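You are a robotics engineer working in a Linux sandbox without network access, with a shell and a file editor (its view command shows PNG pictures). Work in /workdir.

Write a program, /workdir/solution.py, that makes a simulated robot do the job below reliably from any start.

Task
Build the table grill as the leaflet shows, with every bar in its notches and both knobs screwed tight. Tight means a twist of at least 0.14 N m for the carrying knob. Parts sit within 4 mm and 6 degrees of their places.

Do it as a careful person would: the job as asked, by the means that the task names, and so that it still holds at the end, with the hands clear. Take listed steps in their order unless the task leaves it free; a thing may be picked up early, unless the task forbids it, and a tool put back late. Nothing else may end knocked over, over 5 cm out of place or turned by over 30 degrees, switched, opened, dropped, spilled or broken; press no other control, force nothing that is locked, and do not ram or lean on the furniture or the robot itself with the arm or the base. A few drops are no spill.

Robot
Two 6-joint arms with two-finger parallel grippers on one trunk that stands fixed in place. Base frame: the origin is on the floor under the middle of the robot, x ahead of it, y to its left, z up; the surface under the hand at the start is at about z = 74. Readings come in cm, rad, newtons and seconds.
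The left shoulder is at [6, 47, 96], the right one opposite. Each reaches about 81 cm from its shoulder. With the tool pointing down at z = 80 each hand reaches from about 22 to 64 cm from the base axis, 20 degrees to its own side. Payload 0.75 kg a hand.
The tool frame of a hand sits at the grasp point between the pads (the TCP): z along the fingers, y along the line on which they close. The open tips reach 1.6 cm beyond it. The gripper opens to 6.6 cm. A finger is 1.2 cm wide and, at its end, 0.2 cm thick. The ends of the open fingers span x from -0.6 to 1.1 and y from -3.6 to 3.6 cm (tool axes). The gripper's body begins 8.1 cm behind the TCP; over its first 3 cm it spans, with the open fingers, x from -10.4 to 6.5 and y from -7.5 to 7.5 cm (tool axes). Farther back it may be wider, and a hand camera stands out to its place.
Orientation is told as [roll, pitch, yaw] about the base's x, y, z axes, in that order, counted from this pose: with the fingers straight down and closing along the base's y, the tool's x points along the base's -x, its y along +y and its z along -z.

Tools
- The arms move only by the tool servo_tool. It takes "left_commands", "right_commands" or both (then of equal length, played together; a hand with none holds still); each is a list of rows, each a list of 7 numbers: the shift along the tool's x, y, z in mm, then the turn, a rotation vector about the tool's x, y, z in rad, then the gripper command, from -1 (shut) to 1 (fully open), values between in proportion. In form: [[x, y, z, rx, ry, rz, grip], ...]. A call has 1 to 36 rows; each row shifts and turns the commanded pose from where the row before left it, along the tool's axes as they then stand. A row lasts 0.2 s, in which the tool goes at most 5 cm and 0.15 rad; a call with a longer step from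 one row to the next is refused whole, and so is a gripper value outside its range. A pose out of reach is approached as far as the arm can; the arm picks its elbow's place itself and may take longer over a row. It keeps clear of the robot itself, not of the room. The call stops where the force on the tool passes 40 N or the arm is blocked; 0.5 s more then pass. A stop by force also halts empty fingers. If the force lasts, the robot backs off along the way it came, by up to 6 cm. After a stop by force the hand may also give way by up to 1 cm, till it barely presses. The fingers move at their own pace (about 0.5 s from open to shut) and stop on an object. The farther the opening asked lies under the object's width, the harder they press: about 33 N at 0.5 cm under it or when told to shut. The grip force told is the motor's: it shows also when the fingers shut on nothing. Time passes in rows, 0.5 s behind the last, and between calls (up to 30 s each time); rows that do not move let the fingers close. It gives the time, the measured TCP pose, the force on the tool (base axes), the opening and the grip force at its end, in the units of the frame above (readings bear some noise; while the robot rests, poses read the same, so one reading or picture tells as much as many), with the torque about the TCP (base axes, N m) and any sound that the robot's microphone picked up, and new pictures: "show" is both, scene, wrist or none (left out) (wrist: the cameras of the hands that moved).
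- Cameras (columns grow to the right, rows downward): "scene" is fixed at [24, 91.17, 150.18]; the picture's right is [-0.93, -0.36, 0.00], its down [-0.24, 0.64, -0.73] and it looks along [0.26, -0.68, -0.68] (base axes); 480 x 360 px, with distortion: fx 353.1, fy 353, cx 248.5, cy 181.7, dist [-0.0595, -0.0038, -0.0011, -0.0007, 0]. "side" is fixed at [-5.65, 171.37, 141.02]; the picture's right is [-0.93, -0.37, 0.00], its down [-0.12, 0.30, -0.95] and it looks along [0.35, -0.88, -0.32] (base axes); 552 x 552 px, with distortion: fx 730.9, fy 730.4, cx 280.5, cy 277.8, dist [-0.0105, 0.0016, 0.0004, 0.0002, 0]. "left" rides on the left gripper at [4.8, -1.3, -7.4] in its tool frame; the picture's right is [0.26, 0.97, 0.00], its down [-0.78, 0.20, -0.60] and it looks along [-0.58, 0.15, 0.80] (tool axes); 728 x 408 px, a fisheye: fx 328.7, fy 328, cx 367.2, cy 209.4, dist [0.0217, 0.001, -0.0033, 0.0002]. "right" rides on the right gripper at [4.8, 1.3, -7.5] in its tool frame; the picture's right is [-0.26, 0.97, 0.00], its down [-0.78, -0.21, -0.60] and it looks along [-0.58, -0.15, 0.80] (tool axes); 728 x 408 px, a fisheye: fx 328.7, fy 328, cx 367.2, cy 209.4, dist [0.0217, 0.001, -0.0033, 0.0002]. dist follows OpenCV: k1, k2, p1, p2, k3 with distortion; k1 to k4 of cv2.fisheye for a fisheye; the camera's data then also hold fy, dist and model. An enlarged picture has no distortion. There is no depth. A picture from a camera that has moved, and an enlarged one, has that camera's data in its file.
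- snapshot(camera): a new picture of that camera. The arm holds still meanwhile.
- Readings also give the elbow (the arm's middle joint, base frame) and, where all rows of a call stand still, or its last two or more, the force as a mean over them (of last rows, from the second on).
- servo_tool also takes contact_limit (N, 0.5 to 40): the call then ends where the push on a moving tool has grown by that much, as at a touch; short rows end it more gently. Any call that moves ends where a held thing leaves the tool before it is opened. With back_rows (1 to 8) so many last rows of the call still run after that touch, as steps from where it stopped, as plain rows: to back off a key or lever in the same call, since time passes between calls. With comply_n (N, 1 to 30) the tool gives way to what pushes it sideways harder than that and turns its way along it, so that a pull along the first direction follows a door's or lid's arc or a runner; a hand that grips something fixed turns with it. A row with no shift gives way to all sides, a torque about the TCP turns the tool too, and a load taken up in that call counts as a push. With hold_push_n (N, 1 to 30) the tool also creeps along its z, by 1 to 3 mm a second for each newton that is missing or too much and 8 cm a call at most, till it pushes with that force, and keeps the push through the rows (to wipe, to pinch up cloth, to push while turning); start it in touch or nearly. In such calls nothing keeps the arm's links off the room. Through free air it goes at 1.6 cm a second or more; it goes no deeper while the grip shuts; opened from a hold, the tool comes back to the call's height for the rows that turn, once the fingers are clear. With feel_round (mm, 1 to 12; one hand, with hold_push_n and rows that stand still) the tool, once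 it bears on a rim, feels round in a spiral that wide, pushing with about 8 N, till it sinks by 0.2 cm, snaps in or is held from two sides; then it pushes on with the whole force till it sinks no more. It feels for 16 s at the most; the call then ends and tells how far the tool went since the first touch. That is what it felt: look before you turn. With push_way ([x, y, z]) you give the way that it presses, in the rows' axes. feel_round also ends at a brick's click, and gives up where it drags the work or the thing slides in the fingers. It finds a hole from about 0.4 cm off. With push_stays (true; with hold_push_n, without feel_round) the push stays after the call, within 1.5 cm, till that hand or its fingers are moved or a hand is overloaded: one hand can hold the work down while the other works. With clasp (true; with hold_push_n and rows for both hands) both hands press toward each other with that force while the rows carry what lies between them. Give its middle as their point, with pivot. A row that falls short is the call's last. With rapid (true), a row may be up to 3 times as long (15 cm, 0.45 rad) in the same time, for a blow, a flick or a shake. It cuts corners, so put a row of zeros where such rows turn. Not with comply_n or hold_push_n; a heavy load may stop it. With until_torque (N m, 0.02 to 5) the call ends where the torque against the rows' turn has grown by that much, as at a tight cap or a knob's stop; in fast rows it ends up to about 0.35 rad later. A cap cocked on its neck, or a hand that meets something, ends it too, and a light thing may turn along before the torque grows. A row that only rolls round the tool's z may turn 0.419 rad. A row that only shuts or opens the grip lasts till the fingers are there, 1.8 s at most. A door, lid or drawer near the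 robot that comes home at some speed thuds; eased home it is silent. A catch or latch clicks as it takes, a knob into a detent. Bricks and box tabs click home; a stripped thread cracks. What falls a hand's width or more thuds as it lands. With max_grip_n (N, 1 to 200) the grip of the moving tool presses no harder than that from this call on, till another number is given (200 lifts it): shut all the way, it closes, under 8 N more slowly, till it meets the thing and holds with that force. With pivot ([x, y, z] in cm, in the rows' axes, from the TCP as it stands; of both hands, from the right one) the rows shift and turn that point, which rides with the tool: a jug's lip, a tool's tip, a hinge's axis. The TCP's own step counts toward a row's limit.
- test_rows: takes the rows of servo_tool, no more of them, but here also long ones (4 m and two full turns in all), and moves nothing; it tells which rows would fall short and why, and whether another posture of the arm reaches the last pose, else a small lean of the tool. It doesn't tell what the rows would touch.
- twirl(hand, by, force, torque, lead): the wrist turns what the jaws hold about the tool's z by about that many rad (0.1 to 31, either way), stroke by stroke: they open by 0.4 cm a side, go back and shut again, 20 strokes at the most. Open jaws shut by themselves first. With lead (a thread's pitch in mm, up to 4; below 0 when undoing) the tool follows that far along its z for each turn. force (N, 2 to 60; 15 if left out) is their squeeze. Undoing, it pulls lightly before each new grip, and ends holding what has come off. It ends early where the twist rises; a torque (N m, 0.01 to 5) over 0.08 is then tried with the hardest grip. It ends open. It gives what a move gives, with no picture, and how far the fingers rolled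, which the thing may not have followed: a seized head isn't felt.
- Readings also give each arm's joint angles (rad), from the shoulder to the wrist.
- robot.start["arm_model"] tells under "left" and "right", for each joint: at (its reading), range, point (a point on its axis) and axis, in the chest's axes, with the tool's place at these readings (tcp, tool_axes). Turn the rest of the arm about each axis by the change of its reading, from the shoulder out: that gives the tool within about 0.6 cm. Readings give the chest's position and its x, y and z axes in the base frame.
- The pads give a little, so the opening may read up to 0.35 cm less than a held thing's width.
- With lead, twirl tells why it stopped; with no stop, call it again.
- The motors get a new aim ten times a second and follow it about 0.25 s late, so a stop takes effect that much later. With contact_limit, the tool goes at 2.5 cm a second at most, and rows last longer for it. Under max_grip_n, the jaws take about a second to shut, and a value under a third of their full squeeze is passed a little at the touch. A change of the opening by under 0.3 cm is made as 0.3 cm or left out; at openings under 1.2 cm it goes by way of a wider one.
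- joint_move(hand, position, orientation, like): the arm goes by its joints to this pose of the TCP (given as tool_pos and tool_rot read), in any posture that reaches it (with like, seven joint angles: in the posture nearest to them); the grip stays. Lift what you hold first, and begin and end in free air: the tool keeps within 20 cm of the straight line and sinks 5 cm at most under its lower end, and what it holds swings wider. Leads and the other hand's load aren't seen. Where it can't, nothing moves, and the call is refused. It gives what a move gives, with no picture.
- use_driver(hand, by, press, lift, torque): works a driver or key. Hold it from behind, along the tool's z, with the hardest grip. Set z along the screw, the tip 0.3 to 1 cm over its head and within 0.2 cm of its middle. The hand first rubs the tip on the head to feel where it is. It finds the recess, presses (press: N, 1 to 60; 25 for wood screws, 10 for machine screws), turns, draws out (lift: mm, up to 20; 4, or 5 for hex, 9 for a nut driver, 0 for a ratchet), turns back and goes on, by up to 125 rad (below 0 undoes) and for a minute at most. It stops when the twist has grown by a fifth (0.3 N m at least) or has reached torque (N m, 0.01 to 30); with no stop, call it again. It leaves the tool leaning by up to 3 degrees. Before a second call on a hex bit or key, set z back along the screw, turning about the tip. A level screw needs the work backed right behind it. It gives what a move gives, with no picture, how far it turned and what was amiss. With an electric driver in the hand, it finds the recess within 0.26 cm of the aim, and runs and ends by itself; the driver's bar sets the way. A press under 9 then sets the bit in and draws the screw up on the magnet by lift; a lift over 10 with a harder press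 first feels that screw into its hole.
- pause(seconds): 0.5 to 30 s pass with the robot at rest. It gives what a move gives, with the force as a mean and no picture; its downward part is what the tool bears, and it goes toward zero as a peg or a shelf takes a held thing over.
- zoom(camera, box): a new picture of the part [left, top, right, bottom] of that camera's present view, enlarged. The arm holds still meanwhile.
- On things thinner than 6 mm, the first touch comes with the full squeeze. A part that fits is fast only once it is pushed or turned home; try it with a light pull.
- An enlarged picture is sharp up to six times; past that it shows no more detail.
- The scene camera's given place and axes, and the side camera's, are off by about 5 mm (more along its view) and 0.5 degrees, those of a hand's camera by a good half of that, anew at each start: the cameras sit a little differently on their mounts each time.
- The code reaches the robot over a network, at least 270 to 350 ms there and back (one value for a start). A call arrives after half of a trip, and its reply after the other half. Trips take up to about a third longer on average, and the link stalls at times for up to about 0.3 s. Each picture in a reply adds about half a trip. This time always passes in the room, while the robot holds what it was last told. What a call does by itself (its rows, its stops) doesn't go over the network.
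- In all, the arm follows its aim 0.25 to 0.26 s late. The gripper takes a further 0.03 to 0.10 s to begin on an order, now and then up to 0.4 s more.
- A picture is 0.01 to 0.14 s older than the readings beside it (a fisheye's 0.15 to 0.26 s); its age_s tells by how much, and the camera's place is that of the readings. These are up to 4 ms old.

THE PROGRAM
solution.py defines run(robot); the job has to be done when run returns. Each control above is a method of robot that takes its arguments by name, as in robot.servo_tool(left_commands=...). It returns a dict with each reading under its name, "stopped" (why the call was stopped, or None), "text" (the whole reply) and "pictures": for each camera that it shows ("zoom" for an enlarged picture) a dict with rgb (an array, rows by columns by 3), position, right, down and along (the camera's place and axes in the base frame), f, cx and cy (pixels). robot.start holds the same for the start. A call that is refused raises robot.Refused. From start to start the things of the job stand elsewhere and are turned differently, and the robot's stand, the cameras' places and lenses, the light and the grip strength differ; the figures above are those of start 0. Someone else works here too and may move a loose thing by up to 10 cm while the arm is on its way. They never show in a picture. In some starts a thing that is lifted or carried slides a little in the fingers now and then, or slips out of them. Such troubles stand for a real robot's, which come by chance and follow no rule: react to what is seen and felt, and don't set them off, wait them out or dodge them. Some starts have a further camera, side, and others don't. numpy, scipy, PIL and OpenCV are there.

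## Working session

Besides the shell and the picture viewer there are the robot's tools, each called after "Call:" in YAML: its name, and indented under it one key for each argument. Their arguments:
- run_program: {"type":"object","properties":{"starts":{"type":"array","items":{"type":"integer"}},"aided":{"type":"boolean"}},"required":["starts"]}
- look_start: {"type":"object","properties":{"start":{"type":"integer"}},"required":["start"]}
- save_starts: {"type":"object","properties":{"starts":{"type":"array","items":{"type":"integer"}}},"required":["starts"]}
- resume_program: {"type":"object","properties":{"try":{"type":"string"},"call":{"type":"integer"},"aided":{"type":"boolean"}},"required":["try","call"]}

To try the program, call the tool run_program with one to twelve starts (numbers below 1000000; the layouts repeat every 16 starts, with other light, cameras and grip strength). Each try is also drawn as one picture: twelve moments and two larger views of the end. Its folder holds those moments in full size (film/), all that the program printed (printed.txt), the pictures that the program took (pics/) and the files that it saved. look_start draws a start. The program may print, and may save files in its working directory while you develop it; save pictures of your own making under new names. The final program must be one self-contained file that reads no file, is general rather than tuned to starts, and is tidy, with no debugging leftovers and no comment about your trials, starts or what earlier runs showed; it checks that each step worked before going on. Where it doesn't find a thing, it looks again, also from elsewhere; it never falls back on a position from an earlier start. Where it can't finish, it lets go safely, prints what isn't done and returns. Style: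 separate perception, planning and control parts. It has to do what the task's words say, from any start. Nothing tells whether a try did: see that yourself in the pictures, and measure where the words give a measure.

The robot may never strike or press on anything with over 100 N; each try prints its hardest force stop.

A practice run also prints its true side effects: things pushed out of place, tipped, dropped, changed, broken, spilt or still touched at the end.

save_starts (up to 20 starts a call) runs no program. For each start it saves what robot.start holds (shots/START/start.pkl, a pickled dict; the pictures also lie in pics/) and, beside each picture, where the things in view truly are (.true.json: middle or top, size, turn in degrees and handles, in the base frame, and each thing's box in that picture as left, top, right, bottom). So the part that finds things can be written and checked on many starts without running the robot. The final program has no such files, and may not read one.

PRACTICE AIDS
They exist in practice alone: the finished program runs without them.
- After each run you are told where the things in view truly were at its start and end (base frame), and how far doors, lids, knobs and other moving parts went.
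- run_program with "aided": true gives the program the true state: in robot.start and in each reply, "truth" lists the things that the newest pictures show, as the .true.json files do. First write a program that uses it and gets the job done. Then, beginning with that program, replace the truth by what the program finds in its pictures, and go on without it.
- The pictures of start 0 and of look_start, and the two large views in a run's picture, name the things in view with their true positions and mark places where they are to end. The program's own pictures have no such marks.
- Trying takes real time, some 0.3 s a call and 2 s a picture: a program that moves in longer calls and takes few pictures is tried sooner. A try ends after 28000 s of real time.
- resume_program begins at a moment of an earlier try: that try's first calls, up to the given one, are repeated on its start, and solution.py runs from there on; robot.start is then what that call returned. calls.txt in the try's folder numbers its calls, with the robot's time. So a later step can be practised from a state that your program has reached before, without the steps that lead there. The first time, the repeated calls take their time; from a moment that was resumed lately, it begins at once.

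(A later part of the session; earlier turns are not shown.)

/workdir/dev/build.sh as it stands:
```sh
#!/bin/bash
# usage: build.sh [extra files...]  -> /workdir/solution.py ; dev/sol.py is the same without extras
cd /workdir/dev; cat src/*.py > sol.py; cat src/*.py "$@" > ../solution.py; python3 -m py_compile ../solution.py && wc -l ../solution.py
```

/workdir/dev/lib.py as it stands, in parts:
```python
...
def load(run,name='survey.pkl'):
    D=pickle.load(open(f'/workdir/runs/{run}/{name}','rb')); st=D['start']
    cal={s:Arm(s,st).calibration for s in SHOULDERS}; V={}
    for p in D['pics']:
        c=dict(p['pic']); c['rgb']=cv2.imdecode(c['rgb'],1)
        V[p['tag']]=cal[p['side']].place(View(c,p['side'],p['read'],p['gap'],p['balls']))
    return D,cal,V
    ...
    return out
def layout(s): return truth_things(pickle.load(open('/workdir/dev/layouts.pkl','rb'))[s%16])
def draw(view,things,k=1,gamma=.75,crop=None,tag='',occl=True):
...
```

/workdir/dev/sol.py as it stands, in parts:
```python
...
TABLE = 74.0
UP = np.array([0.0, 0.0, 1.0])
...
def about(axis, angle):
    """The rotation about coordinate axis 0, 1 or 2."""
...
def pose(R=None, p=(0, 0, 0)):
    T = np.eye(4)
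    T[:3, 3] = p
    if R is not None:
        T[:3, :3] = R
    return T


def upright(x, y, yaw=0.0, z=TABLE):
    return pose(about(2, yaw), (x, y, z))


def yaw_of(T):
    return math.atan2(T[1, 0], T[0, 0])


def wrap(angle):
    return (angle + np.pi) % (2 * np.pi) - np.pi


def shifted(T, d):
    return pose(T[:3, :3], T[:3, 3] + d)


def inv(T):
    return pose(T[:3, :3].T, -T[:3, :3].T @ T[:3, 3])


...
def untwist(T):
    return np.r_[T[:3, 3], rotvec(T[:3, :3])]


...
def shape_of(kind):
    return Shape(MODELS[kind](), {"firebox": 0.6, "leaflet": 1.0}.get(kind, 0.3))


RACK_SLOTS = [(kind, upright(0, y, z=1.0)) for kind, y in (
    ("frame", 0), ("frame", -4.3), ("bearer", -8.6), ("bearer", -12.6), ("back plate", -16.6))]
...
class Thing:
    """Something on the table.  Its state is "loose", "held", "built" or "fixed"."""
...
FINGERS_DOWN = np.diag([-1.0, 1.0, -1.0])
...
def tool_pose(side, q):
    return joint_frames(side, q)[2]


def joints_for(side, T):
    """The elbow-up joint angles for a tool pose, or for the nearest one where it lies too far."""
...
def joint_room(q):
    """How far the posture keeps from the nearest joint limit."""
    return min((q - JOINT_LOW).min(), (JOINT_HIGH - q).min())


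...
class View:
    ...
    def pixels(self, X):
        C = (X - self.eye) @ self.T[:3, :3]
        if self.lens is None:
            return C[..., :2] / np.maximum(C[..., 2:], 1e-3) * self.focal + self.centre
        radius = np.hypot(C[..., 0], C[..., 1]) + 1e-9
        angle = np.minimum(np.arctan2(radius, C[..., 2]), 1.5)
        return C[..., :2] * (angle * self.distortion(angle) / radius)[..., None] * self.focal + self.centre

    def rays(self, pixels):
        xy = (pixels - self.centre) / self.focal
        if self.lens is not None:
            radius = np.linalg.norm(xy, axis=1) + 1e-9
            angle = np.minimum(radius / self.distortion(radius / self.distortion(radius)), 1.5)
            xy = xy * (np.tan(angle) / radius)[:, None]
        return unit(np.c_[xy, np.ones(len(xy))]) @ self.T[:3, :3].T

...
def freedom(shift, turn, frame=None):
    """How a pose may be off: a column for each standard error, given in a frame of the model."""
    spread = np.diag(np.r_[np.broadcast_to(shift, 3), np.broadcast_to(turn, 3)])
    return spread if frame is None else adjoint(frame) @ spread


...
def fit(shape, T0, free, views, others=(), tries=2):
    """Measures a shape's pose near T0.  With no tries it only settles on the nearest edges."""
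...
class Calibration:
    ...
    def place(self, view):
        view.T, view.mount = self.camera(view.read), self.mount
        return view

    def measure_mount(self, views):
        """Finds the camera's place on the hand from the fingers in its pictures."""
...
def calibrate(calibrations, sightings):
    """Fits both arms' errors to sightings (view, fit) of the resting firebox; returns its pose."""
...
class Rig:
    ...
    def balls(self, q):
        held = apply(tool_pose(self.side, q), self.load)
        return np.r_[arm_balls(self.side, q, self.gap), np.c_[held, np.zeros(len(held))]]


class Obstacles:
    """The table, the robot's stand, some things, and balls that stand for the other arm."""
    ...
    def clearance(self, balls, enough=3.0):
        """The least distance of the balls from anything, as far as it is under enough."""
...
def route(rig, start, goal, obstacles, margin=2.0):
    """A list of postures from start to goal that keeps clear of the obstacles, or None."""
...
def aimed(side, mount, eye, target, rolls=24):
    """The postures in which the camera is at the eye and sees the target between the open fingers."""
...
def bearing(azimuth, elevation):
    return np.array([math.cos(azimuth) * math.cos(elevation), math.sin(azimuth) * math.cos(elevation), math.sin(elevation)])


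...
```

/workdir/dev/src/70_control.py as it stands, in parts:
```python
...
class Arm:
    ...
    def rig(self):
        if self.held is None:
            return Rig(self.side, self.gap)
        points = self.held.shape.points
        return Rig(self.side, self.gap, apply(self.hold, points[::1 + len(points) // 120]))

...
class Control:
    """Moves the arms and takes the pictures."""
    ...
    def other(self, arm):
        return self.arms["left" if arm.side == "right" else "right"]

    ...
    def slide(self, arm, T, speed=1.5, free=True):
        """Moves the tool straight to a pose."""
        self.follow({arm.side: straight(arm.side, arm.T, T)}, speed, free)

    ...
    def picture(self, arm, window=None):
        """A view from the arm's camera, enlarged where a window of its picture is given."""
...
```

View /workdir/v.png

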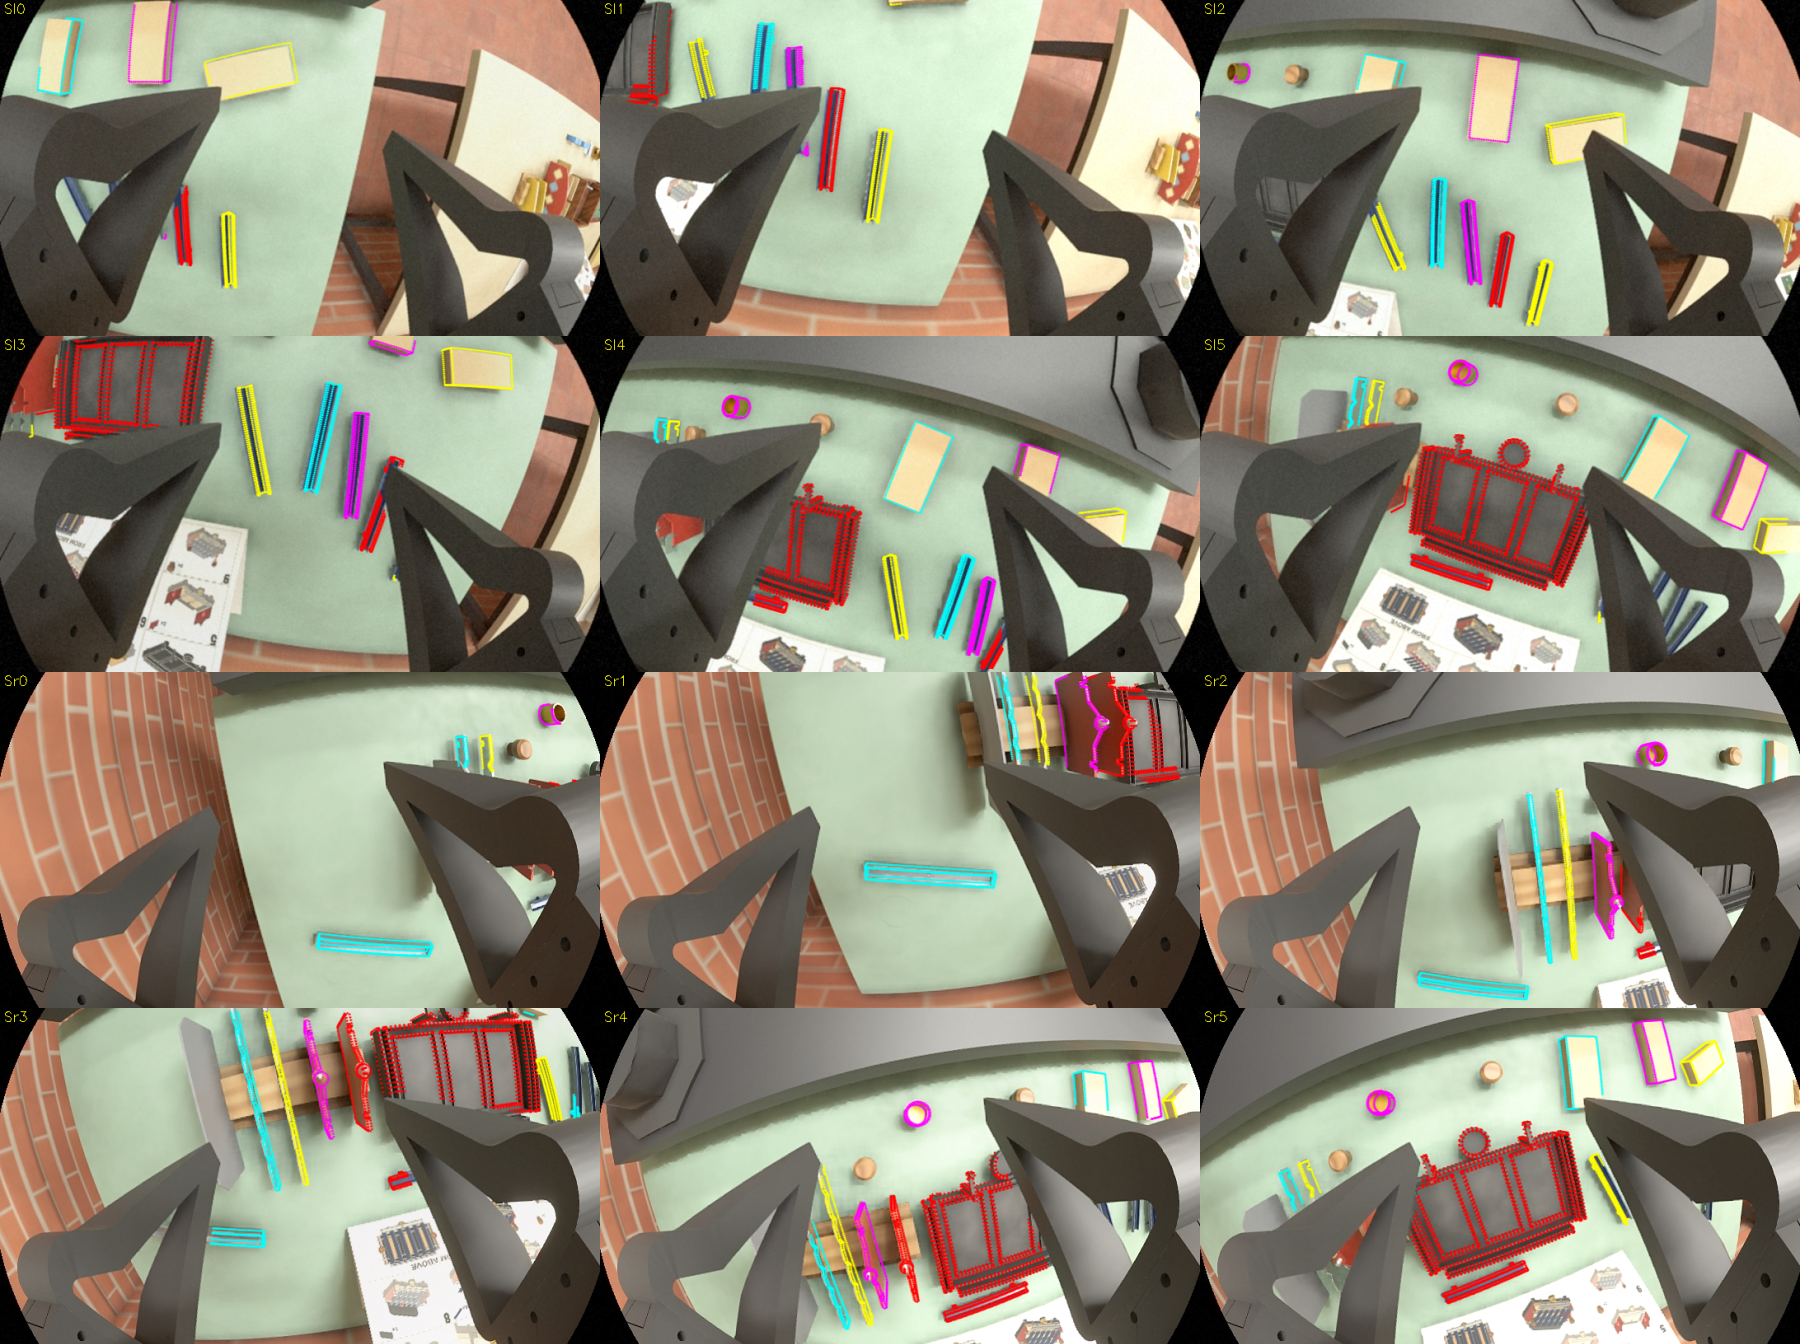

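```bash
cd /workdir/dev && export OMP_NUM_THREADS=1 && cat >> lib.py <<'E'
def calibrated(run):
    s=int(run.split('start')[1]); D,cal,V=load(run); L=layout(s); fb=[t for t in L if t.kind=='firebox'][0]
    for side in cal: cal[side].measure_mount([v for k,v in V.items() if v.side==side and k[0]=='S'][:4])
    S=[]
    for k,v in V.items():
        cal[v.side].place(v)
        if k[0]=='C' or k in('Sl5','Sr5'):
            S.append((v,fit(shape_of('firebox'),fb.T,np.c_[freedom(.8,.03),freedom(.2,.02,inv(fb.T)@v.T)],[v],tries=3)))
    fb.T=calibrate(cal,S)
    for v in V.values(): cal[v.side].place(v)
    return D,cal,V,L
def ground(v,px,z=TABLE):
    r=v.rays(np.atleast_2d(px).astype(float)); return v.eye+r*((z-v.eye[2])/r[:,2])[:,None]
E
python3 - <<'E'
from lib import *
D,cal,V,L=calibrated('010_start3'); k=728/600
print(ground(V['Sr5'],np.array([[1491-1200,1072-1008],[1340-1200,1161-1008]])*k,76.5))
for t in L: print(t.kind,t.T[:3,3],np.degrees(yaw_of(t.T)).round())
E
cat > t_survey.py <<'E'


import pickle, time
def run(robot):
    c = Control(robot); log = []; pics = []; t0 = time.time()
    follow = c.follow
    def logged(paths, speed=4.0, free=True):
        b = {s: (c.arms[s].read.copy(), c.arms[s].bias.copy()) for s in paths}
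        follow(paths, speed, free)
        for s in paths:
            a = c.arms[s]; log.append(dict(side=s, before=b[s][0], bias=b[s][1], goal=paths[s][-1], read=a.read.copy(), u=a.command.copy(), way=a.way.copy()))
    c.follow = logged
    class Rec:
        def __getattr__(s, k):
            f = getattr(robot, k)
            if k not in ('snapshot', 'zoom'): return f
            def g(**kw):
                r = f(**kw); s.last = list(r['pictures'].values())[0]; return r
            return g
    c.robot = Rec()
    def shot(arm, tag, window=None):
        v = c.picture(arm, window); p = dict(c.robot.last); p['rgb'] = cv2.imencode('.png', p['rgb'])[1]
        pics.append(dict(tag=tag, pic=p, side=v.side, read=v.read, gap=arm.gap, balls=v.balls)); return v
    def go(arm, q):
        o = c.other(arm); way = route(arm.rig, arm.q, q, Obstacles([], o.rig.balls(o.q)))
        if way is None: print('no route'); return False
        c.follow({arm.side: [a + t * (b - a) for a, b in zip(way, way[1:]) for t in np.linspace(0, 1, 12)]}); return True
    def look(arm, eye, target, roll, tag, zoom=0, low=88):
        qs = aimed(arm.side, arm.calibration.mount, np.array(eye, float), np.array(target, float))
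        qs = [q for q in qs if tool_pose(arm.side, q)[2, 3] > low and Obstacles([]).clearance(arm.rig.balls(q)) > 2]
        if not qs: print('no posture', tag); return
        q = min(qs, key=lambda q: abs(wrap(q[5] - q[0] - roll)) + .3 * abs(q[3]))
        if go(arm, q):
            v = shot(arm, tag)
            if zoom:
                p = np.clip(v.pixels(np.array(target, float)), zoom, v.size - zoom); shot(arm, 'Z' + tag, np.r_[p - zoom, p + zoom])
    fb = [t for t in robot.start['truth'] if t['name'] == 'grill firebox'][0]; X = np.r_[fb['centre'][:2], 77]
    park = {s: joints_for(s, pose(FINGERS_DOWN @ about(2, 0), [30, 45 * k, 108])) for s, k in (('left', 1), ('right', -1))}
    go(c.arms['right'], park['right'])
    for side, k in (('left', 1), ('right', -1)):
        arm = c.arms[side]
        for i, (eye, tg) in enumerate([((28, 48, 112), (45, 56, 74)), ((40, 42, 112), (60, 50, 74)), ((25, 32, 112), (38, 36, 74)), ((40, 24, 112), (60, 28, 74)), ((25, 16, 112), (36, 17, 74)), ((27, 4, 114), (45, 0, 74))]):
            look(arm, np.multiply(eye, [1, k, 1]), np.multiply(tg, [1, k, 1]), 0, f'S{side[0]}{i}')
        home = math.atan2(k * 47 - X[1], 6 - X[0])
        for i, (az, el, d, roll) in enumerate([(.7, 1.0, 30, -.8), (0, 1.2, 32, .9), (-.7, .9, 30, 0), (0, .75, 30, -1.2), (.3, 1.1, 26, 1.6)]):
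            look(arm, X + d * bearing(home + k * az, el), X, k * roll, f'C{side[0]}{i}')
        if abs(X[0] - FB3[0]) + abs(X[1] - FB3[1]) < 1.5:
            for name, s, P, views in CLOSE:
                if s == side:
                    for i, (az, el, d, z) in enumerate(views): look(arm, P + d * bearing(np.radians(az), np.radians(el)), P, 0, f'{name}{i}', z, 79)
            rng = np.random.default_rng(1)
            for i in range(5):
                while True:
                    T = pose(about(2, rng.uniform(-1.5, 1.5)) @ about(1, rng.uniform(-.5, .3)) @ FINGERS_DOWN, [rng.uniform(28, 45), k * rng.uniform(-8, 20), 92]); q = joints_for(side, shifted(T, 5 * UP))
                    if joint_room(q) > .08: break
                if i == 0: go(arm, joints_for(side, shifted(arm.T, 15 * UP)))
                go(arm, q); e = []
                for dz in (0, 0, 0, 0, -1, -2):
                    G = shifted(T, dz * UP); c.slide(arm, G, 1.0); d = untwist(inv(G) @ arm.T); w = arm.T[:3, 3] - G[:3, 3]; e.append('%.1f/%.1f/%.2f' % (10 * np.hypot(*w[:2]), 10 * w[2], np.degrees(np.linalg.norm(d[3:]))))
                print(side, *e)
        if side == 'left': go(arm, park[side])
    pickle.dump(dict(log=log, pics=pics, start=dict(robot.start)), open('survey.pkl', 'wb'))
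E
```

```text
[[ 23.97   2.85  76.5 ]
 [ 28.85 -20.97  76.5 ]]
firebox [41.66 -2.01 74.  ] -89.0
brick [28.8 47.  74. ] -71.0
brick [25.5 33.  74. ] -179.0
brick [26.9 16.7 74. ] -9.0
frame [ 40.  -18.5  75. ] 0.0
bearer [ 40.  -27.1  75. ] 0.0
frame [ 40.  -22.8  75. ] 0.0
bearer [ 40.  -31.1  75. ] 0.0
bar [53.  37.9 74. ] 0.0
bar [57.7 45.5 74. ] -178.0
bar [48.1 32.6 74. ] 10.0
bar [45.3 27.1 74. ] 1.0
bar [55.6 -7.5 74. ] -85.0
bar [47.5 18.3 74. ] -160.0
cup [ 23.3 -12.7  74. ] 45.0
gutter [ 59.2 -45.5  74. ] 76.0
```

```bash
cd /workdir/dev && export OMP_NUM_THREADS=1 && python3 - <<'E'
s=open('t_survey.py').read()
s=s.replace("def run(robot):","""FB3 = (40.4, -2.0)
CLOSE = [('knob', 'left', np.array([23.97, 2.85, 75.8]), [(70, 28, 19, 55), (80, 55, 18, 55), (20, 80, 18, 55)]),
         ('leaf', 'left', np.array([68, 0, 86.]), [(115, 25, 42, 0), (150, 35, 42, 0)]),
         ('plat', 'left', np.array([17, 8, 83.]), [(50, 50, 28, 0)]),
         ('cup', 'right', np.array([23.3, -12.7, 75.8]), [(-80, 40, 19, 55), (-80, 80, 18, 55)]),
         ('gut', 'right', np.array([59.2, -45.5, 75]), [(170, 20, 24, 150), (170, 45, 22, 160), (-140, 30, 24, 130), (180, 70, 24, 150)]),
         ('leafr', 'right', np.array([68, 0, 86.]), [(-115, 25, 42, 0)])]
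OB = []
def run(robot):""")
s=s.replace("Obstacles([], o.rig","Obstacles(OB, o.rig").replace("Obstacles([]).clearance","Obstacles(OB).clearance")
s=s.replace("            for name, s, P, views in CLOSE:","""            OB[:] = [Thing('firebox', upright(41.66, -2, -1.55)), Thing('brick', upright(26.9, 16.7, -.15)), Thing('brick', upright(25.5, 33, 0))] + [Thing(kind, upright(40, -18.5) @ T) for kind, T in RACK_SLOTS]
            for name, s, P, views in CLOSE:""")
s=s.replace("if abs(X[0] - FB3[0]) + abs(X[1] - FB3[1]) < 1.5:","if abs(X[0] - FB3[0]) + abs(X[1] - FB3[1]) < .4:")
s=s.replace("def run(robot):\n","def run(robot):\n    OB[:] = []\n")
open('t_survey.py','w').write(s)
import pickle
L=pickle.load(open('layouts.pkl','rb'))
for k in range(16): print(k,[ (t['centre'],t['yaw']) for t in L[k] if t['name']=='grill firebox'])
E
./build.sh t_survey.py
```

```text
0 [([53.2, 4.9, 78.1], -91.0)]
1 [([44.6, -5.7, 78.1], -92.0)]
2 [([49.3, -6.4, 78.1], -93.0)]
3 [([40.6, -1.7, 78.1], -89.0)]
4 [([54.5, -5.3, 78.1], -87.0)]
5 [([54.3, -0.5, 78.1], -88.0)]
6 [([53.8, -0.5, 78.1], -91.0)]
7 [([39.8, 4.4, 78.1], -94.0)]
8 [([49.4, -11.1, 78.1], -87.0)]
9 [([48.9, -3.5, 78.1], -99.0)]
10 [([47.5, -2.8, 78.1], -177.0)]
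11 [([52.7, -10.5, 78.1], -86.0)]
12 [([54.2, -1.3, 78.1], -94.0)]
13 [([54.2, -6.2, 78.1], -85.0)]
14 [([55.5, 3.1, 78.1], -90.0)]
15 [([44.6, 1.4, 78.1], 2.0)]
1083 ../solution.py
```

Call:
run_program:
  starts: [19,16,17,18,21,24,25,26,27,30,31,23]
  aided: true

```text
start 19: the program ran to its end; ended at 90 s after 46 calls; force stops 0; side effects: none; picture: runs/011_start19/film.png
truly, at the start (base frame, cm): grill firebox middle [40.6, -1.7, 78.1], turned -89.0 degrees; fire brick middle [28.8, 47.0, 75.3], turned -161.0 degrees; fire brick middle [25.5, 33.0, 75.3], turned 91.0 degrees; fire brick middle [26.9, 16.7, 75.3], turned -99.0 degrees; end frame middle [40.0, -18.5, 80.4], turned 0.0 degrees; notched bearer middle [40.0, -27.1, 76.2], turned 0.0 degrees; end frame middle [40.0, -22.8, 80.4], turned 0.0 degrees; notched bearer middle [40.0, -31.1, 76.2], turned 0.0 degrees; grill bar middle [53.0, 37.9, 75.0], turned -90.0 degrees; grill bar middle [57.7, 45.5, 75.0], turned 92.0 degrees; grill bar middle [48.1, 32.6, 75.0], turned -80.0 degrees; grill bar middle [45.3, 27.1, 75.0], turned -89.0 degrees; grill bar middle [55.6, -7.5, 75.0], turned -175.0 degrees; grill bar middle [47.5, 18.3, 75.0], turned 110.0 degrees; grease cup middle [23.3, -12.7, 75.6], turned 45.0 degrees; grease gutter middle [59.2, -45.5, 74.8], turned 76.0 degrees
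truly, at the end (base frame, cm): grill firebox middle [40.6, -1.7, 78.1], turned -89.0 degrees; fire brick middle [28.8, 47.0, 75.3], turned -161.0 degrees; fire brick middle [25.5, 33.0, 75.3], turned 91.0 degrees; fire brick middle [26.9, 16.7, 75.3], turned -99.0 degrees; end frame middle [40.0, -18.5, 80.4], turned 0.0 degrees; notched bearer middle [40.0, -27.1, 76.2], turned 0.0 degrees; end frame middle [40.0, -22.8, 80.4], turned 0.0 degrees; notched bearer middle [40.0, -31.1, 76.2], turned 0.0 degrees; grill bar middle [53.0, 37.9, 75.0], turned -90.0 degrees; grill bar middle [57.7, 45.5, 75.0], turned 92.0 degrees; grill bar middle [48.1, 32.6, 75.0], turned -80.0 degrees; grill bar middle [45.3, 27.1, 75.0], turned -89.0 degrees; grill bar middle [55.6, -7.5, 75.0], turned -175.0 degrees; grill bar middle [47.5, 18.3, 75.0], turned 110.0 degrees; grease cup middle [23.3, -12.7, 75.6], turned 45.0 degrees; grease gutter middle [59.2, -45.5, 74.8], turned 76.0 degrees

start 16: the program ran to its end; ended at 88 s after 46 calls; force stops 0; side effects: none; picture: runs/011_start16/film.png
truly, at the start (base frame, cm): grill firebox middle [53.2, 4.9, 78.1], turned -91.0 degrees; fire brick middle [60.3, 56.4, 75.3], turned 64.0 degrees; fire brick middle [34.2, 30.7, 75.3], turned -71.0 degrees; fire brick middle [40.4, 22.0, 75.3], turned -91.0 degrees; end frame middle [54.5, -12.5, 80.4], turned -6.0 degrees; notched bearer middle [53.6, -21.0, 76.2], turned -6.0 degrees; end frame middle [54.0, -16.7, 80.4], turned -6.0 degrees; notched bearer middle [53.2, -25.0, 76.2], turned -6.0 degrees; grill bar middle [41.7, 43.7, 75.0], turned 69.0 degrees; grill bar middle [70.9, 48.5, 75.0], turned 93.0 degrees; grill bar middle [58.5,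 38.0, 75.0], turned -93.0 degrees; grill bar middle [60.4, 33.0, 75.0], turned -99.0 degrees; grill bar middle [61.7, 26.9, 75.0], turned -90.0 degrees; grill bar middle [39.7, 54.4, 75.0], turned 82.0 degrees; grease cup middle [37.7, 1.6, 75.6], turned 165.0 degrees; grease gutter middle [55.5, -43.3, 74.8], turned -158.0 degrees
truly, at the end (base frame, cm): grill firebox middle [53.2, 4.9, 78.1], turned -91.0 degrees; fire brick middle [60.3, 56.4, 75.3], turned 64.0 degrees; fire brick middle [34.2, 30.7, 75.3], turned -71.0 degrees; fire brick middle [40.4, 22.0, 75.3], turned -91.0 degrees; end frame middle [54.5, -12.5, 80.4], turned -6.0 degrees; notched bearer middle [53.6, -21.0, 76.2], turned -6.0 degrees; end frame middle [54.0, -16.7, 80.4], turned -6.0 degrees; notched bearer middle [53.2, -25.0, 76.2], turned -6.0 degrees; grill bar middle [41.7, 43.7, 75.0], turned 69.0 degrees; grill bar middle [70.9, 48.5, 75.0], turned 93.0 degrees; grill bar middle [58.5, 38.0, 75.0], turned -93.0 degrees; grill bar middle [60.4, 33.0, 75.0], turned -99.0 degrees; grill bar middle [61.7, 26.9, 75.0], turned -90.0 degrees; grill bar middle [39.7, 54.4, 75.0], turned 82.0 degrees; grease cup middle [37.7, 1.6, 75.6], turned 165.0 degrees; grease gutter middle [55.5, -43.3, 74.8], turned -158.0 degrees

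start 17: the program ran to its end; ended at 88 s after 46 calls; force stops 0; side effects: none; picture: runs/011_start17/film.png
truly, at the start (base frame, cm): grill firebox middle [44.6, -5.7, 78.1], turned -92.0 degrees; fire brick middle [26.4, 32.4, 75.3], turned 172.0 degrees; fire brick middle [28.2, 20.4, 75.3], turned -88.0 degrees; fire brick middle [26.5, -0.9, 75.3], turned -57.0 degrees; end frame middle [41.0, -23.2, 80.4], turned 2.0 degrees; notched bearer middle [41.3, -31.8, 76.2], turned 2.0 degrees; end frame middle [41.2, -27.5, 80.4], turned 2.0 degrees; notched bearer middle [41.5, -35.8, 76.2], turned 2.0 degrees; grill bar middle [48.6, 41.3, 75.0], turned -141.0 degrees; grill bar middle [44.1, 31.3, 75.0], turned -93.0 degrees; grill bar middle [41.9, 26.8, 75.0], turned 91.0 degrees; grill bar middle [45.5, 22.9, 75.0], turned -90.0 degrees; grill bar middle [47.0, 18.5, 75.0], turned -98.0 degrees; grill bar middle [41.1, 13.4, 75.0], turned -84.0 degrees; grease cup middle [22.1, -26.9, 75.6], turned 152.0 degrees; grease gutter middle [49.7, -45.9, 74.8], turned -176.0 degrees
truly, at the end (base frame, cm): grill firebox middle [44.6, -5.7, 78.1], turned -92.0 degrees; fire brick middle [26.4, 32.4, 75.3], turned 172.0 degrees; fire brick middle [28.2, 20.4, 75.3], turned -88.0 degrees; fire brick middle [26.5, -0.9, 75.3], turned -57.0 degrees; end frame middle [41.0, -23.2, 80.4], turned 2.0 degrees; notched bearer middle [41.3, -31.8, 76.2], turned 2.0 degrees; end frame middle [41.2, -27.5, 80.4], turned 2.0 degrees; notched bearer middle [41.5, -35.8, 76.2], turned 2.0 degrees; grill bar middle [48.6, 41.3, 75.0], turned -141.0 degrees; grill bar middle [44.1, 31.3, 75.0], turned -93.0 degrees; grill bar middle [41.9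, 26.8, 75.0], turned 91.0 degrees; grill bar middle [45.5, 22.9, 75.0], turned -90.0 degrees; grill bar middle [47.0, 18.5, 75.0], turned -98.0 degrees; grill bar middle [41.1, 13.4, 75.0], turned -84.0 degrees; grease cup middle [22.1, -26.9, 75.6], turned 152.0 degrees; grease gutter middle [49.7, -45.9, 74.8], turned -176.0 degrees

start 18: the program ran to its end; ended at 91 s after 46 calls; force stops 0; side effects: none; picture: runs/011_start18/film.png
truly, at the start (base frame, cm): grill firebox middle [49.3, -6.4, 78.1], turned -93.0 degrees; fire brick middle [35.2, 30.8, 75.3], turned -88.0 degrees; fire brick middle [35.4, 23.4, 75.3], turned -92.0 degrees; fire brick middle [31.6, 11.8, 75.3], turned -98.0 degrees; end frame middle [46.0, -23.6, 80.4], turned -1.0 degrees; notched bearer middle [45.9, -32.2, 76.2], turned -1.0 degrees; end frame middle [46.0, -27.9, 80.4], turned -1.0 degrees; notched bearer middle [45.9, -36.2, 76.2], turned -1.0 degrees; grill bar middle [43.7, 43.5, 75.0], turned 56.0 degrees; grill bar middle [51.0, 30.1, 75.0], turned -91.0 degrees; grill bar middle [61.2, 41.8, 75.0], turned -10.0 degrees; grill bar middle [53.8, 23.8, 75.0], turned -96.0 degrees; grill bar middle [52.8, 18.4, 75.0], turned -81.0 degrees; grill bar middle [54.7, 11.9, 75.0], turned -103.0 degrees; grease cup middle [25.9, -1.9, 75.6], turned -75.0 degrees; grease gutter middle [37.6, -52.0, 74.8], turned -143.0 degrees
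truly, at the end (base frame, cm): grill firebox middle [49.3, -6.4, 78.1], turned -93.0 degrees; fire brick middle [35.2, 30.8, 75.3], turned -88.0 degrees; fire brick middle [35.4, 23.4, 75.3], turned -92.0 degrees; fire brick middle [31.6, 11.8, 75.3], turned -98.0 degrees; end frame middle [46.0, -23.6, 80.4], turned -1.0 degrees; notched bearer middle [45.9, -32.2, 76.2], turned -1.0 degrees; end frame middle [46.0, -27.9, 80.4], turned -1.0 degrees; notched bearer middle [45.9, -36.2, 76.2], turned -1.0 degrees; grill bar middle [43.7, 43.5, 75.0], turned 56.0 degrees; grill bar middle [51.0, 30.1, 75.0], turned -91.0 degrees; grill bar middle [61.2, 41.8, 75.0], turned -10.0 degrees; grill bar middle [53.8, 23.8, 75.0], turned -96.0 degrees; grill bar middle [52.8, 18.4, 75.0], turned -81.0 degrees; grill bar middle [54.7, 11.9, 75.0], turned -103.0 degrees; grease cup middle [25.9, -1.9, 75.6], turned -75.0 degrees; grease gutter middle [37.6, -52.0, 74.8], turned -143.0 degrees

start 21: the program ran to its end; ended at 88 s after 46 calls; force stops 0; side effects: none; picture: runs/011_start21/film.png
truly, at the start (base frame, cm): grill firebox middle [54.3, -0.5, 78.1], turned -88.0 degrees; fire brick middle [43.3, 49.4, 75.3], turned 179.0 degrees; fire brick middle [40.4, 26.9, 75.3], turned -91.0 degrees; fire brick middle [34.6, 18.0, 75.3], turned -90.0 degrees; end frame middle [52.8, -17.9, 80.4], turned -10.0 degrees; notched bearer middle [51.3, -26.4, 76.2], turned -10.0 degrees; end frame middle [52.1, -22.2, 80.4], turned -10.0 degrees; notched bearer middle [50.6, -30.3, 76.2], turned -10.0 degrees; grill bar middle [64.7, 44.7, 75.0], turned 94.0 degrees; grill bar middle [50.6, 38.5, 75.0], turned -91.0 degrees; grill bar middle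 [37.3, 33.5, 75.0], turned 97.0 degrees; grill bar middle [57.8, 23.2, 75.0], turned -90.0 degrees; grill bar middle [64.7, 33.7, 75.0], turned -95.0 degrees; grill bar middle [58.1, 17.2, 75.0], turned -94.0 degrees; grease cup middle [32.5, 4.0, 75.6], turned -36.0 degrees; grease gutter middle [69.9, -46.3, 74.8], turned -7.0 degrees
truly, at the end (base frame, cm): grill firebox middle [54.3, -0.5, 78.1], turned -88.0 degrees; fire brick middle [43.3, 49.4, 75.3], turned 179.0 degrees; fire brick middle [40.4, 26.9, 75.3], turned -91.0 degrees; fire brick middle [34.6, 18.0, 75.3], turned -90.0 degrees; end frame middle [52.8, -17.9, 80.4], turned -10.0 degrees; notched bearer middle [51.3, -26.4, 76.2], turned -10.0 degrees; end frame middle [52.1, -22.2, 80.4], turned -10.0 degrees; notched bearer middle [50.6, -30.3, 76.2], turned -10.0 degrees; grill bar middle [64.7, 44.7, 75.0], turned 94.0 degrees; grill bar middle [50.6, 38.5, 75.0], turned -91.0 degrees; grill bar middle [37.3, 33.5, 75.0], turned 97.0 degrees; grill bar middle [57.8, 23.2, 75.0], turned -90.0 degrees; grill bar middle [64.7, 33.7, 75.0], turned -95.0 degrees; grill bar middle [58.1, 17.2, 75.0], turned -94.0 degrees; grease cup middle [32.5, 4.0, 75.6], turned -36.0 degrees; grease gutter middle [69.9, -46.3, 74.8], turned -7.0 degrees

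start 24: the program ran to its end; ended at 93 s after 46 calls; force stops 0; side effects: none; picture: runs/011_start24/film.png
truly, at the start (base frame, cm): grill firebox middle [49.4, -11.1, 78.1], turned -87.0 degrees; fire brick middle [35.3, 32.0, 75.3], turned 139.0 degrees; fire brick middle [34.8, 18.6, 75.3], turned -99.0 degrees; fire brick middle [34.9, 8.0, 75.3], turned -80.0 degrees; end frame middle [39.2, -33.2, 80.4], turned 26.0 degrees; notched bearer middle [43.0, -40.9, 76.2], turned 26.0 degrees; end frame middle [41.1, -37.1, 80.4], turned 26.0 degrees; notched bearer middle [44.7, -44.5, 76.2], turned 26.0 degrees; grill bar middle [65.7, 37.2, 75.0], turned -103.0 degrees; grill bar middle [51.8, 29.3, 75.0], turned -85.0 degrees; grill bar middle [54.8, 22.3, 75.0], turned -84.0 degrees; grill bar middle [50.9, 16.7, 75.0], turned -89.0 degrees; grill bar middle [50.2, 12.3, 75.0], turned -90.0 degrees; grill bar middle [53.8, 5.1, 75.0], turned -92.0 degrees; grease cup middle [34.4, -12.4, 75.6], turned 132.0 degrees; grease gutter middle [50.5, -64.2, 74.8], turned -163.0 degrees
truly, at the end (base frame, cm): grill firebox middle [49.4, -11.1, 78.1], turned -87.0 degrees; fire brick middle [35.3, 32.0, 75.3], turned 139.0 degrees; fire brick middle [34.8, 18.6, 75.3], turned -99.0 degrees; fire brick middle [34.9, 8.0, 75.3], turned -80.0 degrees; end frame middle [39.2, -33.2, 80.4], turned 26.0 degrees; notched bearer middle [43.0, -40.9, 76.2], turned 26.0 degrees; end frame middle [41.1, -37.1, 80.4], turned 26.0 degrees; notched bearer middle [44.7, -44.5, 76.2], turned 26.0 degrees; grill bar middle [65.7, 37.2, 75.0], turned -103.0 degrees; grill bar middle [51.8, 29.3, 75.0], turned -85.0 degrees; grill bar middle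 [54.8, 22.3, 75.0], turned -84.0 degrees; grill bar middle [50.9, 16.7, 75.0], turned -89.0 degrees; grill bar middle [50.2, 12.3, 75.0], turned -90.0 degrees; grill bar middle [53.8, 5.1, 75.0], turned -92.0 degrees; grease cup middle [34.4, -12.4, 75.6], turned 132.0 degrees; grease gutter middle [50.5, -64.2, 74.8], turned -163.0 degrees

start 25: the program ran to its end; ended at 87 s after 46 calls; force stops 0; side effects: none; picture: runs/011_start25/film.png
truly, at the start (base frame, cm): grill firebox middle [48.9, -3.5, 78.1], turned -99.0 degrees; fire brick middle [33.3, 33.3, 75.3], turned 93.0 degrees; fire brick middle [35.3, 24.7, 75.3], turned -95.0 degrees; fire brick middle [29.9, 15.0, 75.3], turned 94.0 degrees; end frame middle [52.7, -23.6, 80.4], turned 4.0 degrees; notched bearer middle [53.2, -32.2, 76.2], turned 4.0 degrees; end frame middle [52.9, -27.9, 80.4], turned 4.0 degrees; notched bearer middle [53.4, -36.2, 76.2], turned 4.0 degrees; grill bar middle [53.6, 34.0, 75.0], turned -84.0 degrees; grill bar middle [53.1, 23.0, 75.0], turned 79.0 degrees; grill bar middle [51.7, 29.0, 75.0], turned -88.0 degrees; grill bar middle [48.7, 47.8, 75.0], turned -150.0 degrees; grill bar middle [50.5, 18.2, 75.0], turned -90.0 degrees; grill bar middle [52.5, 13.7, 75.0], turned -90.0 degrees; grease cup middle [31.6, -2.0, 75.6], turned -97.0 degrees; grease gutter middle [58.3, -47.9, 74.8], turned -167.0 degrees
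truly, at the end (base frame, cm): grill firebox middle [48.9, -3.5, 78.1], turned -99.0 degrees; fire brick middle [33.3, 33.3, 75.3], turned 93.0 degrees; fire brick middle [35.3, 24.7, 75.3], turned -95.0 degrees; fire brick middle [29.9, 15.0, 75.3], turned 94.0 degrees; end frame middle [52.7, -23.6, 80.4], turned 4.0 degrees; notched bearer middle [53.2, -32.2, 76.2], turned 4.0 degrees; end frame middle [52.9, -27.9, 80.4], turned 4.0 degrees; notched bearer middle [53.4, -36.2, 76.2], turned 4.0 degrees; grill bar middle [53.6, 34.0, 75.0], turned -84.0 degrees; grill bar middle [53.1, 23.0, 75.0], turned 79.0 degrees; grill bar middle [51.7, 29.0, 75.0], turned -88.0 degrees; grill bar middle [48.7, 47.8, 75.0], turned -150.0 degrees; grill bar middle [50.5, 18.2, 75.0], turned -90.0 degrees; grill bar middle [52.5, 13.7, 75.0], turned -90.0 degrees; grease cup middle [31.6, -2.0, 75.6], turned -97.0 degrees; grease gutter middle [58.3, -47.9, 74.8], turned -167.0 degrees

start 26: the program ran to its end; ended at 87 s after 46 calls; force stops 0; side effects: none; picture: runs/011_start26/film.png
truly, at the start (base frame, cm): grill firebox middle [47.5, -2.8, 78.1], turned -177.0 degrees; fire brick middle [34.9, 27.8, 75.3], turned -87.0 degrees; fire brick middle [30.9, 19.9, 75.3], turned -93.0 degrees; fire brick middle [33.5, 12.0, 75.3], turned -90.0 degrees; end frame middle [39.3, -25.4, 80.4], turned 2.0 degrees; notched bearer middle [39.6, -34.0, 76.2], turned 2.0 degrees; end frame middle [39.5, -29.7, 80.4], turned 2.0 degrees; notched bearer middle [39.8, -38.0, 76.2], turned 2.0 degrees; grill bar middle [52.6, 40.8, 75.0], turned -116.0 degrees; grill bar middle [57.8, 30.8, 75.0], turned -89.0 degrees; grill bar middle [51.0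, 24.1, 75.0], turned 84.0 degrees; grill bar middle [41.5, 43.4, 75.0], turned -12.0 degrees; grill bar middle [50.5, 18.2, 75.0], turned -90.0 degrees; grill bar middle [51.3, 10.5, 75.0], turned 88.0 degrees; grease cup middle [30.1, -8.0, 75.6], turned -102.0 degrees; grease gutter middle [43.6, -53.3, 74.8], turned 38.0 degrees
truly, at the end (base frame, cm): grill firebox middle [47.5, -2.8, 78.1], turned -177.0 degrees; fire brick middle [34.9, 27.8, 75.3], turned -87.0 degrees; fire brick middle [30.9, 19.9, 75.3], turned -93.0 degrees; fire brick middle [33.5, 12.0, 75.3], turned -90.0 degrees; end frame middle [39.3, -25.4, 80.4], turned 2.0 degrees; notched bearer middle [39.6, -34.0, 76.2], turned 2.0 degrees; end frame middle [39.5, -29.7, 80.4], turned 2.0 degrees; notched bearer middle [39.8, -38.0, 76.2], turned 2.0 degrees; grill bar middle [52.6, 40.8, 75.0], turned -116.0 degrees; grill bar middle [57.8, 30.8, 75.0], turned -89.0 degrees; grill bar middle [51.0, 24.1, 75.0], turned 84.0 degrees; grill bar middle [41.5, 43.4, 75.0], turned -12.0 degrees; grill bar middle [50.5, 18.2, 75.0], turned -90.0 degrees; grill bar middle [51.3, 10.5, 75.0], turned 88.0 degrees; grease cup middle [30.1, -8.0, 75.6], turned -102.0 degrees; grease gutter middle [43.6, -53.3, 74.8], turned 38.0 degrees

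start 27: the program ran to its end; ended at 90 s after 46 calls; force stops 0; side effects: none; picture: runs/011_start27/film.png
truly, at the start (base frame, cm): grill firebox middle [52.7, -10.5, 78.1], turned -86.0 degrees; fire brick middle [37.4, 22.8, 75.3], turned -95.0 degrees; fire brick middle [38.5, 15.5, 75.3], turned -90.0 degrees; fire brick middle [40.2, 7.2, 75.3], turned -91.0 degrees; end frame middle [52.9, -31.7, 80.4], turned -15.0 degrees; notched bearer middle [50.7, -40.1, 76.2], turned -15.0 degrees; end frame middle [51.8, -35.9, 80.4], turned -15.0 degrees; notched bearer middle [49.7, -43.9, 76.2], turned -15.0 degrees; grill bar middle [71.4, 33.8, 75.0], turned -154.0 degrees; grill bar middle [55.9, 29.1, 75.0], turned -90.0 degrees; grill bar middle [42.0, 35.5, 75.0], turned 71.0 degrees; grill bar middle [61.2, 19.9, 75.0], turned -115.0 degrees; grill bar middle [55.9, 12.1, 75.0], turned -90.0 degrees; grill bar middle [61.2, 7.2, 75.0], turned -83.0 degrees; grease cup middle [32.8, -17.6, 75.6], turned -64.0 degrees; grease gutter middle [57.4, -57.9, 74.8], turned -1.0 degrees
truly, at the end (base frame, cm): grill firebox middle [52.7, -10.5, 78.1], turned -86.0 degrees; fire brick middle [37.4, 22.8, 75.3], turned -95.0 degrees; fire brick middle [38.5, 15.5, 75.3], turned -90.0 degrees; fire brick middle [40.2, 7.2, 75.3], turned -91.0 degrees; end frame middle [52.9, -31.7, 80.4], turned -15.0 degrees; notched bearer middle [50.7, -40.1, 76.2], turned -15.0 degrees; end frame middle [51.8, -35.9, 80.4], turned -15.0 degrees; notched bearer middle [49.7, -43.9, 76.2], turned -15.0 degrees; grill bar middle [71.4, 33.8, 75.0], turned -154.0 degrees; grill bar middle [55.9, 29.1, 75.0], turned -90.0 degrees; grill bar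 middle [42.0, 35.5, 75.0], turned 71.0 degrees; grill bar middle [61.2, 19.9, 75.0], turned -115.0 degrees; grill bar middle [55.9, 12.1, 75.0], turned -90.0 degrees; grill bar middle [61.2, 7.2, 75.0], turned -83.0 degrees; grease cup middle [32.8, -17.6, 75.6], turned -64.0 degrees; grease gutter middle [57.4, -57.9, 74.8], turned -1.0 degrees

start 30: the program ran to its end; ended at 91 s after 46 calls; force stops 0; side effects: none; picture: runs/011_start30/film.png
truly, at the start (base frame, cm): grill firebox middle [55.5, 3.1, 78.1], turned -90.0 degrees; fire brick middle [38.6, 53.9, 75.3], turned 95.0 degrees; fire brick middle [38.1, 35.5, 75.3], turned 5.0 degrees; fire brick middle [34.4, 22.2, 75.3], turned -85.0 degrees; end frame middle [47.7, -13.5, 80.4], turned 4.0 degrees; notched bearer middle [48.3, -22.1, 76.2], turned 4.0 degrees; end frame middle [48.0, -17.8, 80.4], turned 4.0 degrees; notched bearer middle [48.5, -26.1, 76.2], turned 4.0 degrees; grill bar middle [54.3, 51.5, 75.0], turned 136.0 degrees; grill bar middle [58.3, 41.1, 75.0], turned 92.0 degrees; grill bar middle [56.0, 36.6, 75.0], turned -90.0 degrees; grill bar middle [56.8, 32.4, 75.0], turned -93.0 degrees; grill bar middle [54.9, 27.9, 75.0], turned -89.0 degrees; grill bar middle [52.3, 21.8, 75.0], turned -84.0 degrees; grease cup middle [32.8, -15.3, 75.6], turned -159.0 degrees; grease gutter middle [63.2, -43.2, 74.8], turned -74.0 degrees
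truly, at the end (base frame, cm): grill firebox middle [55.5, 3.1, 78.1], turned -90.0 degrees; fire brick middle [38.6, 53.9, 75.3], turned 95.0 degrees; fire brick middle [38.1, 35.5, 75.3], turned 5.0 degrees; fire brick middle [34.4, 22.2, 75.3], turned -85.0 degrees; end frame middle [47.7, -13.5, 80.4], turned 4.0 degrees; notched bearer middle [48.3, -22.1, 76.2], turned 4.0 degrees; end frame middle [48.0, -17.8, 80.4], turned 4.0 degrees; notched bearer middle [48.5, -26.1, 76.2], turned 4.0 degrees; grill bar middle [54.3, 51.5, 75.0], turned 136.0 degrees; grill bar middle [58.3, 41.1, 75.0], turned 92.0 degrees; grill bar middle [56.0, 36.6, 75.0], turned -90.0 degrees; grill bar middle [56.8, 32.4, 75.0], turned -93.0 degrees; grill bar middle [54.9, 27.9, 75.0], turned -89.0 degrees; grill bar middle [52.3, 21.8, 75.0], turned -84.0 degrees; grease cup middle [32.8, -15.3, 75.6], turned -159.0 degrees; grease gutter middle [63.2, -43.2, 74.8], turned -74.0 degrees

start 31: the program ran to its end; ended at 86 s after 46 calls; force stops 0; side effects: none; picture: runs/011_start31/film.png
truly, at the start (base frame, cm): grill firebox middle [44.6, 1.4, 78.1], turned 2.0 degrees; fire brick middle [27.4, 45.5, 75.3], turned 175.0 degrees; fire brick middle [51.1, 54.4, 75.3], turned 89.0 degrees; fire brick middle [29.0, 18.3, 75.3], turned -79.0 degrees; end frame middle [43.0, -22.0, 80.4], turned 11.0 degrees; notched bearer middle [44.7, -30.4, 76.2], turned 11.0 degrees; end frame middle [43.9, -26.2, 80.4], turned 11.0 degrees; notched bearer middle [45.5, -34.3, 76.2], turned 11.0 degrees; grill bar middle [31.3, 30.7, 75.0], turned -137.0 degrees; grill bar middle [51.4, 44.4, 75.0], turned -62.0 degrees; grill bar middle [46.3, 35.1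, 75.0], turned -81.0 degrees; grill bar middle [52.4, 27.2, 75.0], turned -88.0 degrees; grill bar middle [48.4, 22.6, 75.0], turned -90.0 degrees; grill bar middle [59.5, 15.5, 75.0], turned -89.0 degrees; grease cup middle [27.9, 2.3, 75.6], turned -61.0 degrees; grease gutter middle [58.9, -45.7, 74.8], turned 170.0 degrees
truly, at the end (base frame, cm): grill firebox middle [44.6, 1.4, 78.1], turned 2.0 degrees; fire brick middle [27.4, 45.5, 75.3], turned 175.0 degrees; fire brick middle [51.1, 54.4, 75.3], turned 89.0 degrees; fire brick middle [29.0, 18.3, 75.3], turned -79.0 degrees; end frame middle [43.0, -22.0, 80.4], turned 11.0 degrees; notched bearer middle [44.7, -30.4, 76.2], turned 11.0 degrees; end frame middle [43.9, -26.2, 80.4], turned 11.0 degrees; notched bearer middle [45.5, -34.3, 76.2], turned 11.0 degrees; grill bar middle [31.3, 30.7, 75.0], turned -137.0 degrees; grill bar middle [51.4, 44.4, 75.0], turned -62.0 degrees; grill bar middle [46.3, 35.1, 75.0], turned -81.0 degrees; grill bar middle [52.4, 27.2, 75.0], turned -88.0 degrees; grill bar middle [48.4, 22.6, 75.0], turned -90.0 degrees; grill bar middle [59.5, 15.5, 75.0], turned -89.0 degrees; grease cup middle [27.9, 2.3, 75.6], turned -61.0 degrees; grease gutter middle [58.9, -45.7, 74.8], turned 170.0 degrees

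start 23: the program ran to its end; ended at 87 s after 46 calls; force stops 0; side effects: none; picture: runs/011_start23/film.png
truly, at the start (base frame, cm): grill firebox middle [39.8, 4.4, 78.1], turned -94.0 degrees; fire brick middle [30.5, 43.5, 75.3], turned -81.0 degrees; fire brick middle [29.3, 31.3, 75.3], turned -112.0 degrees; fire brick middle [28.8, 22.3, 75.3], turned -91.0 degrees; end frame middle [30.9, -16.1, 80.4], turned 8.0 degrees; notched bearer middle [32.1, -24.6, 76.2], turned 8.0 degrees; end frame middle [31.5, -20.4, 80.4], turned 8.0 degrees; notched bearer middle [32.6, -28.6, 76.2], turned 8.0 degrees; grill bar middle [63.1, 53.9, 75.0], turned -41.0 degrees; grill bar middle [48.5, 46.2, 75.0], turned -64.0 degrees; grill bar middle [45.6, 38.6, 75.0], turned -85.0 degrees; grill bar middle [61.9, 28.0, 75.0], turned 52.0 degrees; grill bar middle [45.3, 29.9, 75.0], turned -85.0 degrees; grill bar middle [44.0, 22.8, 75.0], turned -77.0 degrees; grease cup middle [21.3, 15.5, 75.6], turned 11.0 degrees; grease gutter middle [35.3, -42.8, 74.8], turned 28.0 degrees
truly, at the end (base frame, cm): grill firebox middle [39.8, 4.4, 78.1], turned -94.0 degrees; fire brick middle [30.5, 43.5, 75.3], turned -81.0 degrees; fire brick middle [29.3, 31.3, 75.3], turned -112.0 degrees; fire brick middle [28.8, 22.3, 75.3], turned -91.0 degrees; end frame middle [30.9, -16.1, 80.4], turned 8.0 degrees; notched bearer middle [32.1, -24.6, 76.2], turned 8.0 degrees; end frame middle [31.5, -20.4, 80.4], turned 8.0 degrees; notched bearer middle [32.6, -28.6, 76.2], turned 8.0 degrees; grill bar middle [63.1, 53.9, 75.0], turned -41.0 degrees; grill bar middle [48.5, 46.2, 75.0], turned -64.0 degrees; grill bar middle [45.6, 38.6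, 75.0], turned -85.0 degrees; grill bar middle [61.9, 28.0, 75.0], turned 52.0 degrees; grill bar middle [45.3, 29.9, 75.0], turned -85.0 degrees; grill bar middle [44.0, 22.8, 75.0], turned -77.0 degrees; grease cup middle [21.3, 15.5, 75.6], turned 11.0 degrees; grease gutter middle [35.3, -42.8, 74.8], turned 28.0 degrees
```

```bash
cd /workdir/dev && sed -i 's/FB3 = (40.4, -2.0)/FB3 = (40.6, -1.7)/' t_survey.py && ./build.sh t_survey.py; nproc; ls -la ../runs/011_start16/ | head
```

```text
1083 ../solution.py
2
total 13616
drwxr-xr-x  4 agent agent     4096 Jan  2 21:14 .
drwxr-xr-x 26 agent agent     4096 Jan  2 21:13 ..
-rw-r--r--  1 agent agent      910 Jan  1  1970 calls.txt
drwxr-xr-x  2 agent agent     4096 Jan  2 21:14 film
-rw-r--r--  1 agent agent  1427417 Jan  1  1970 film.png
drwxr-xr-x  2 agent agent     4096 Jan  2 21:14 pics
-rw-r--r--  1 agent agent        0 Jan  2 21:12 printed.txt
-rw-r--r--  1 agent agent    50715 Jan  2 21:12 solution.py
-rw-r--r--  1 agent agent 12439215 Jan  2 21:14 survey.pkl
```

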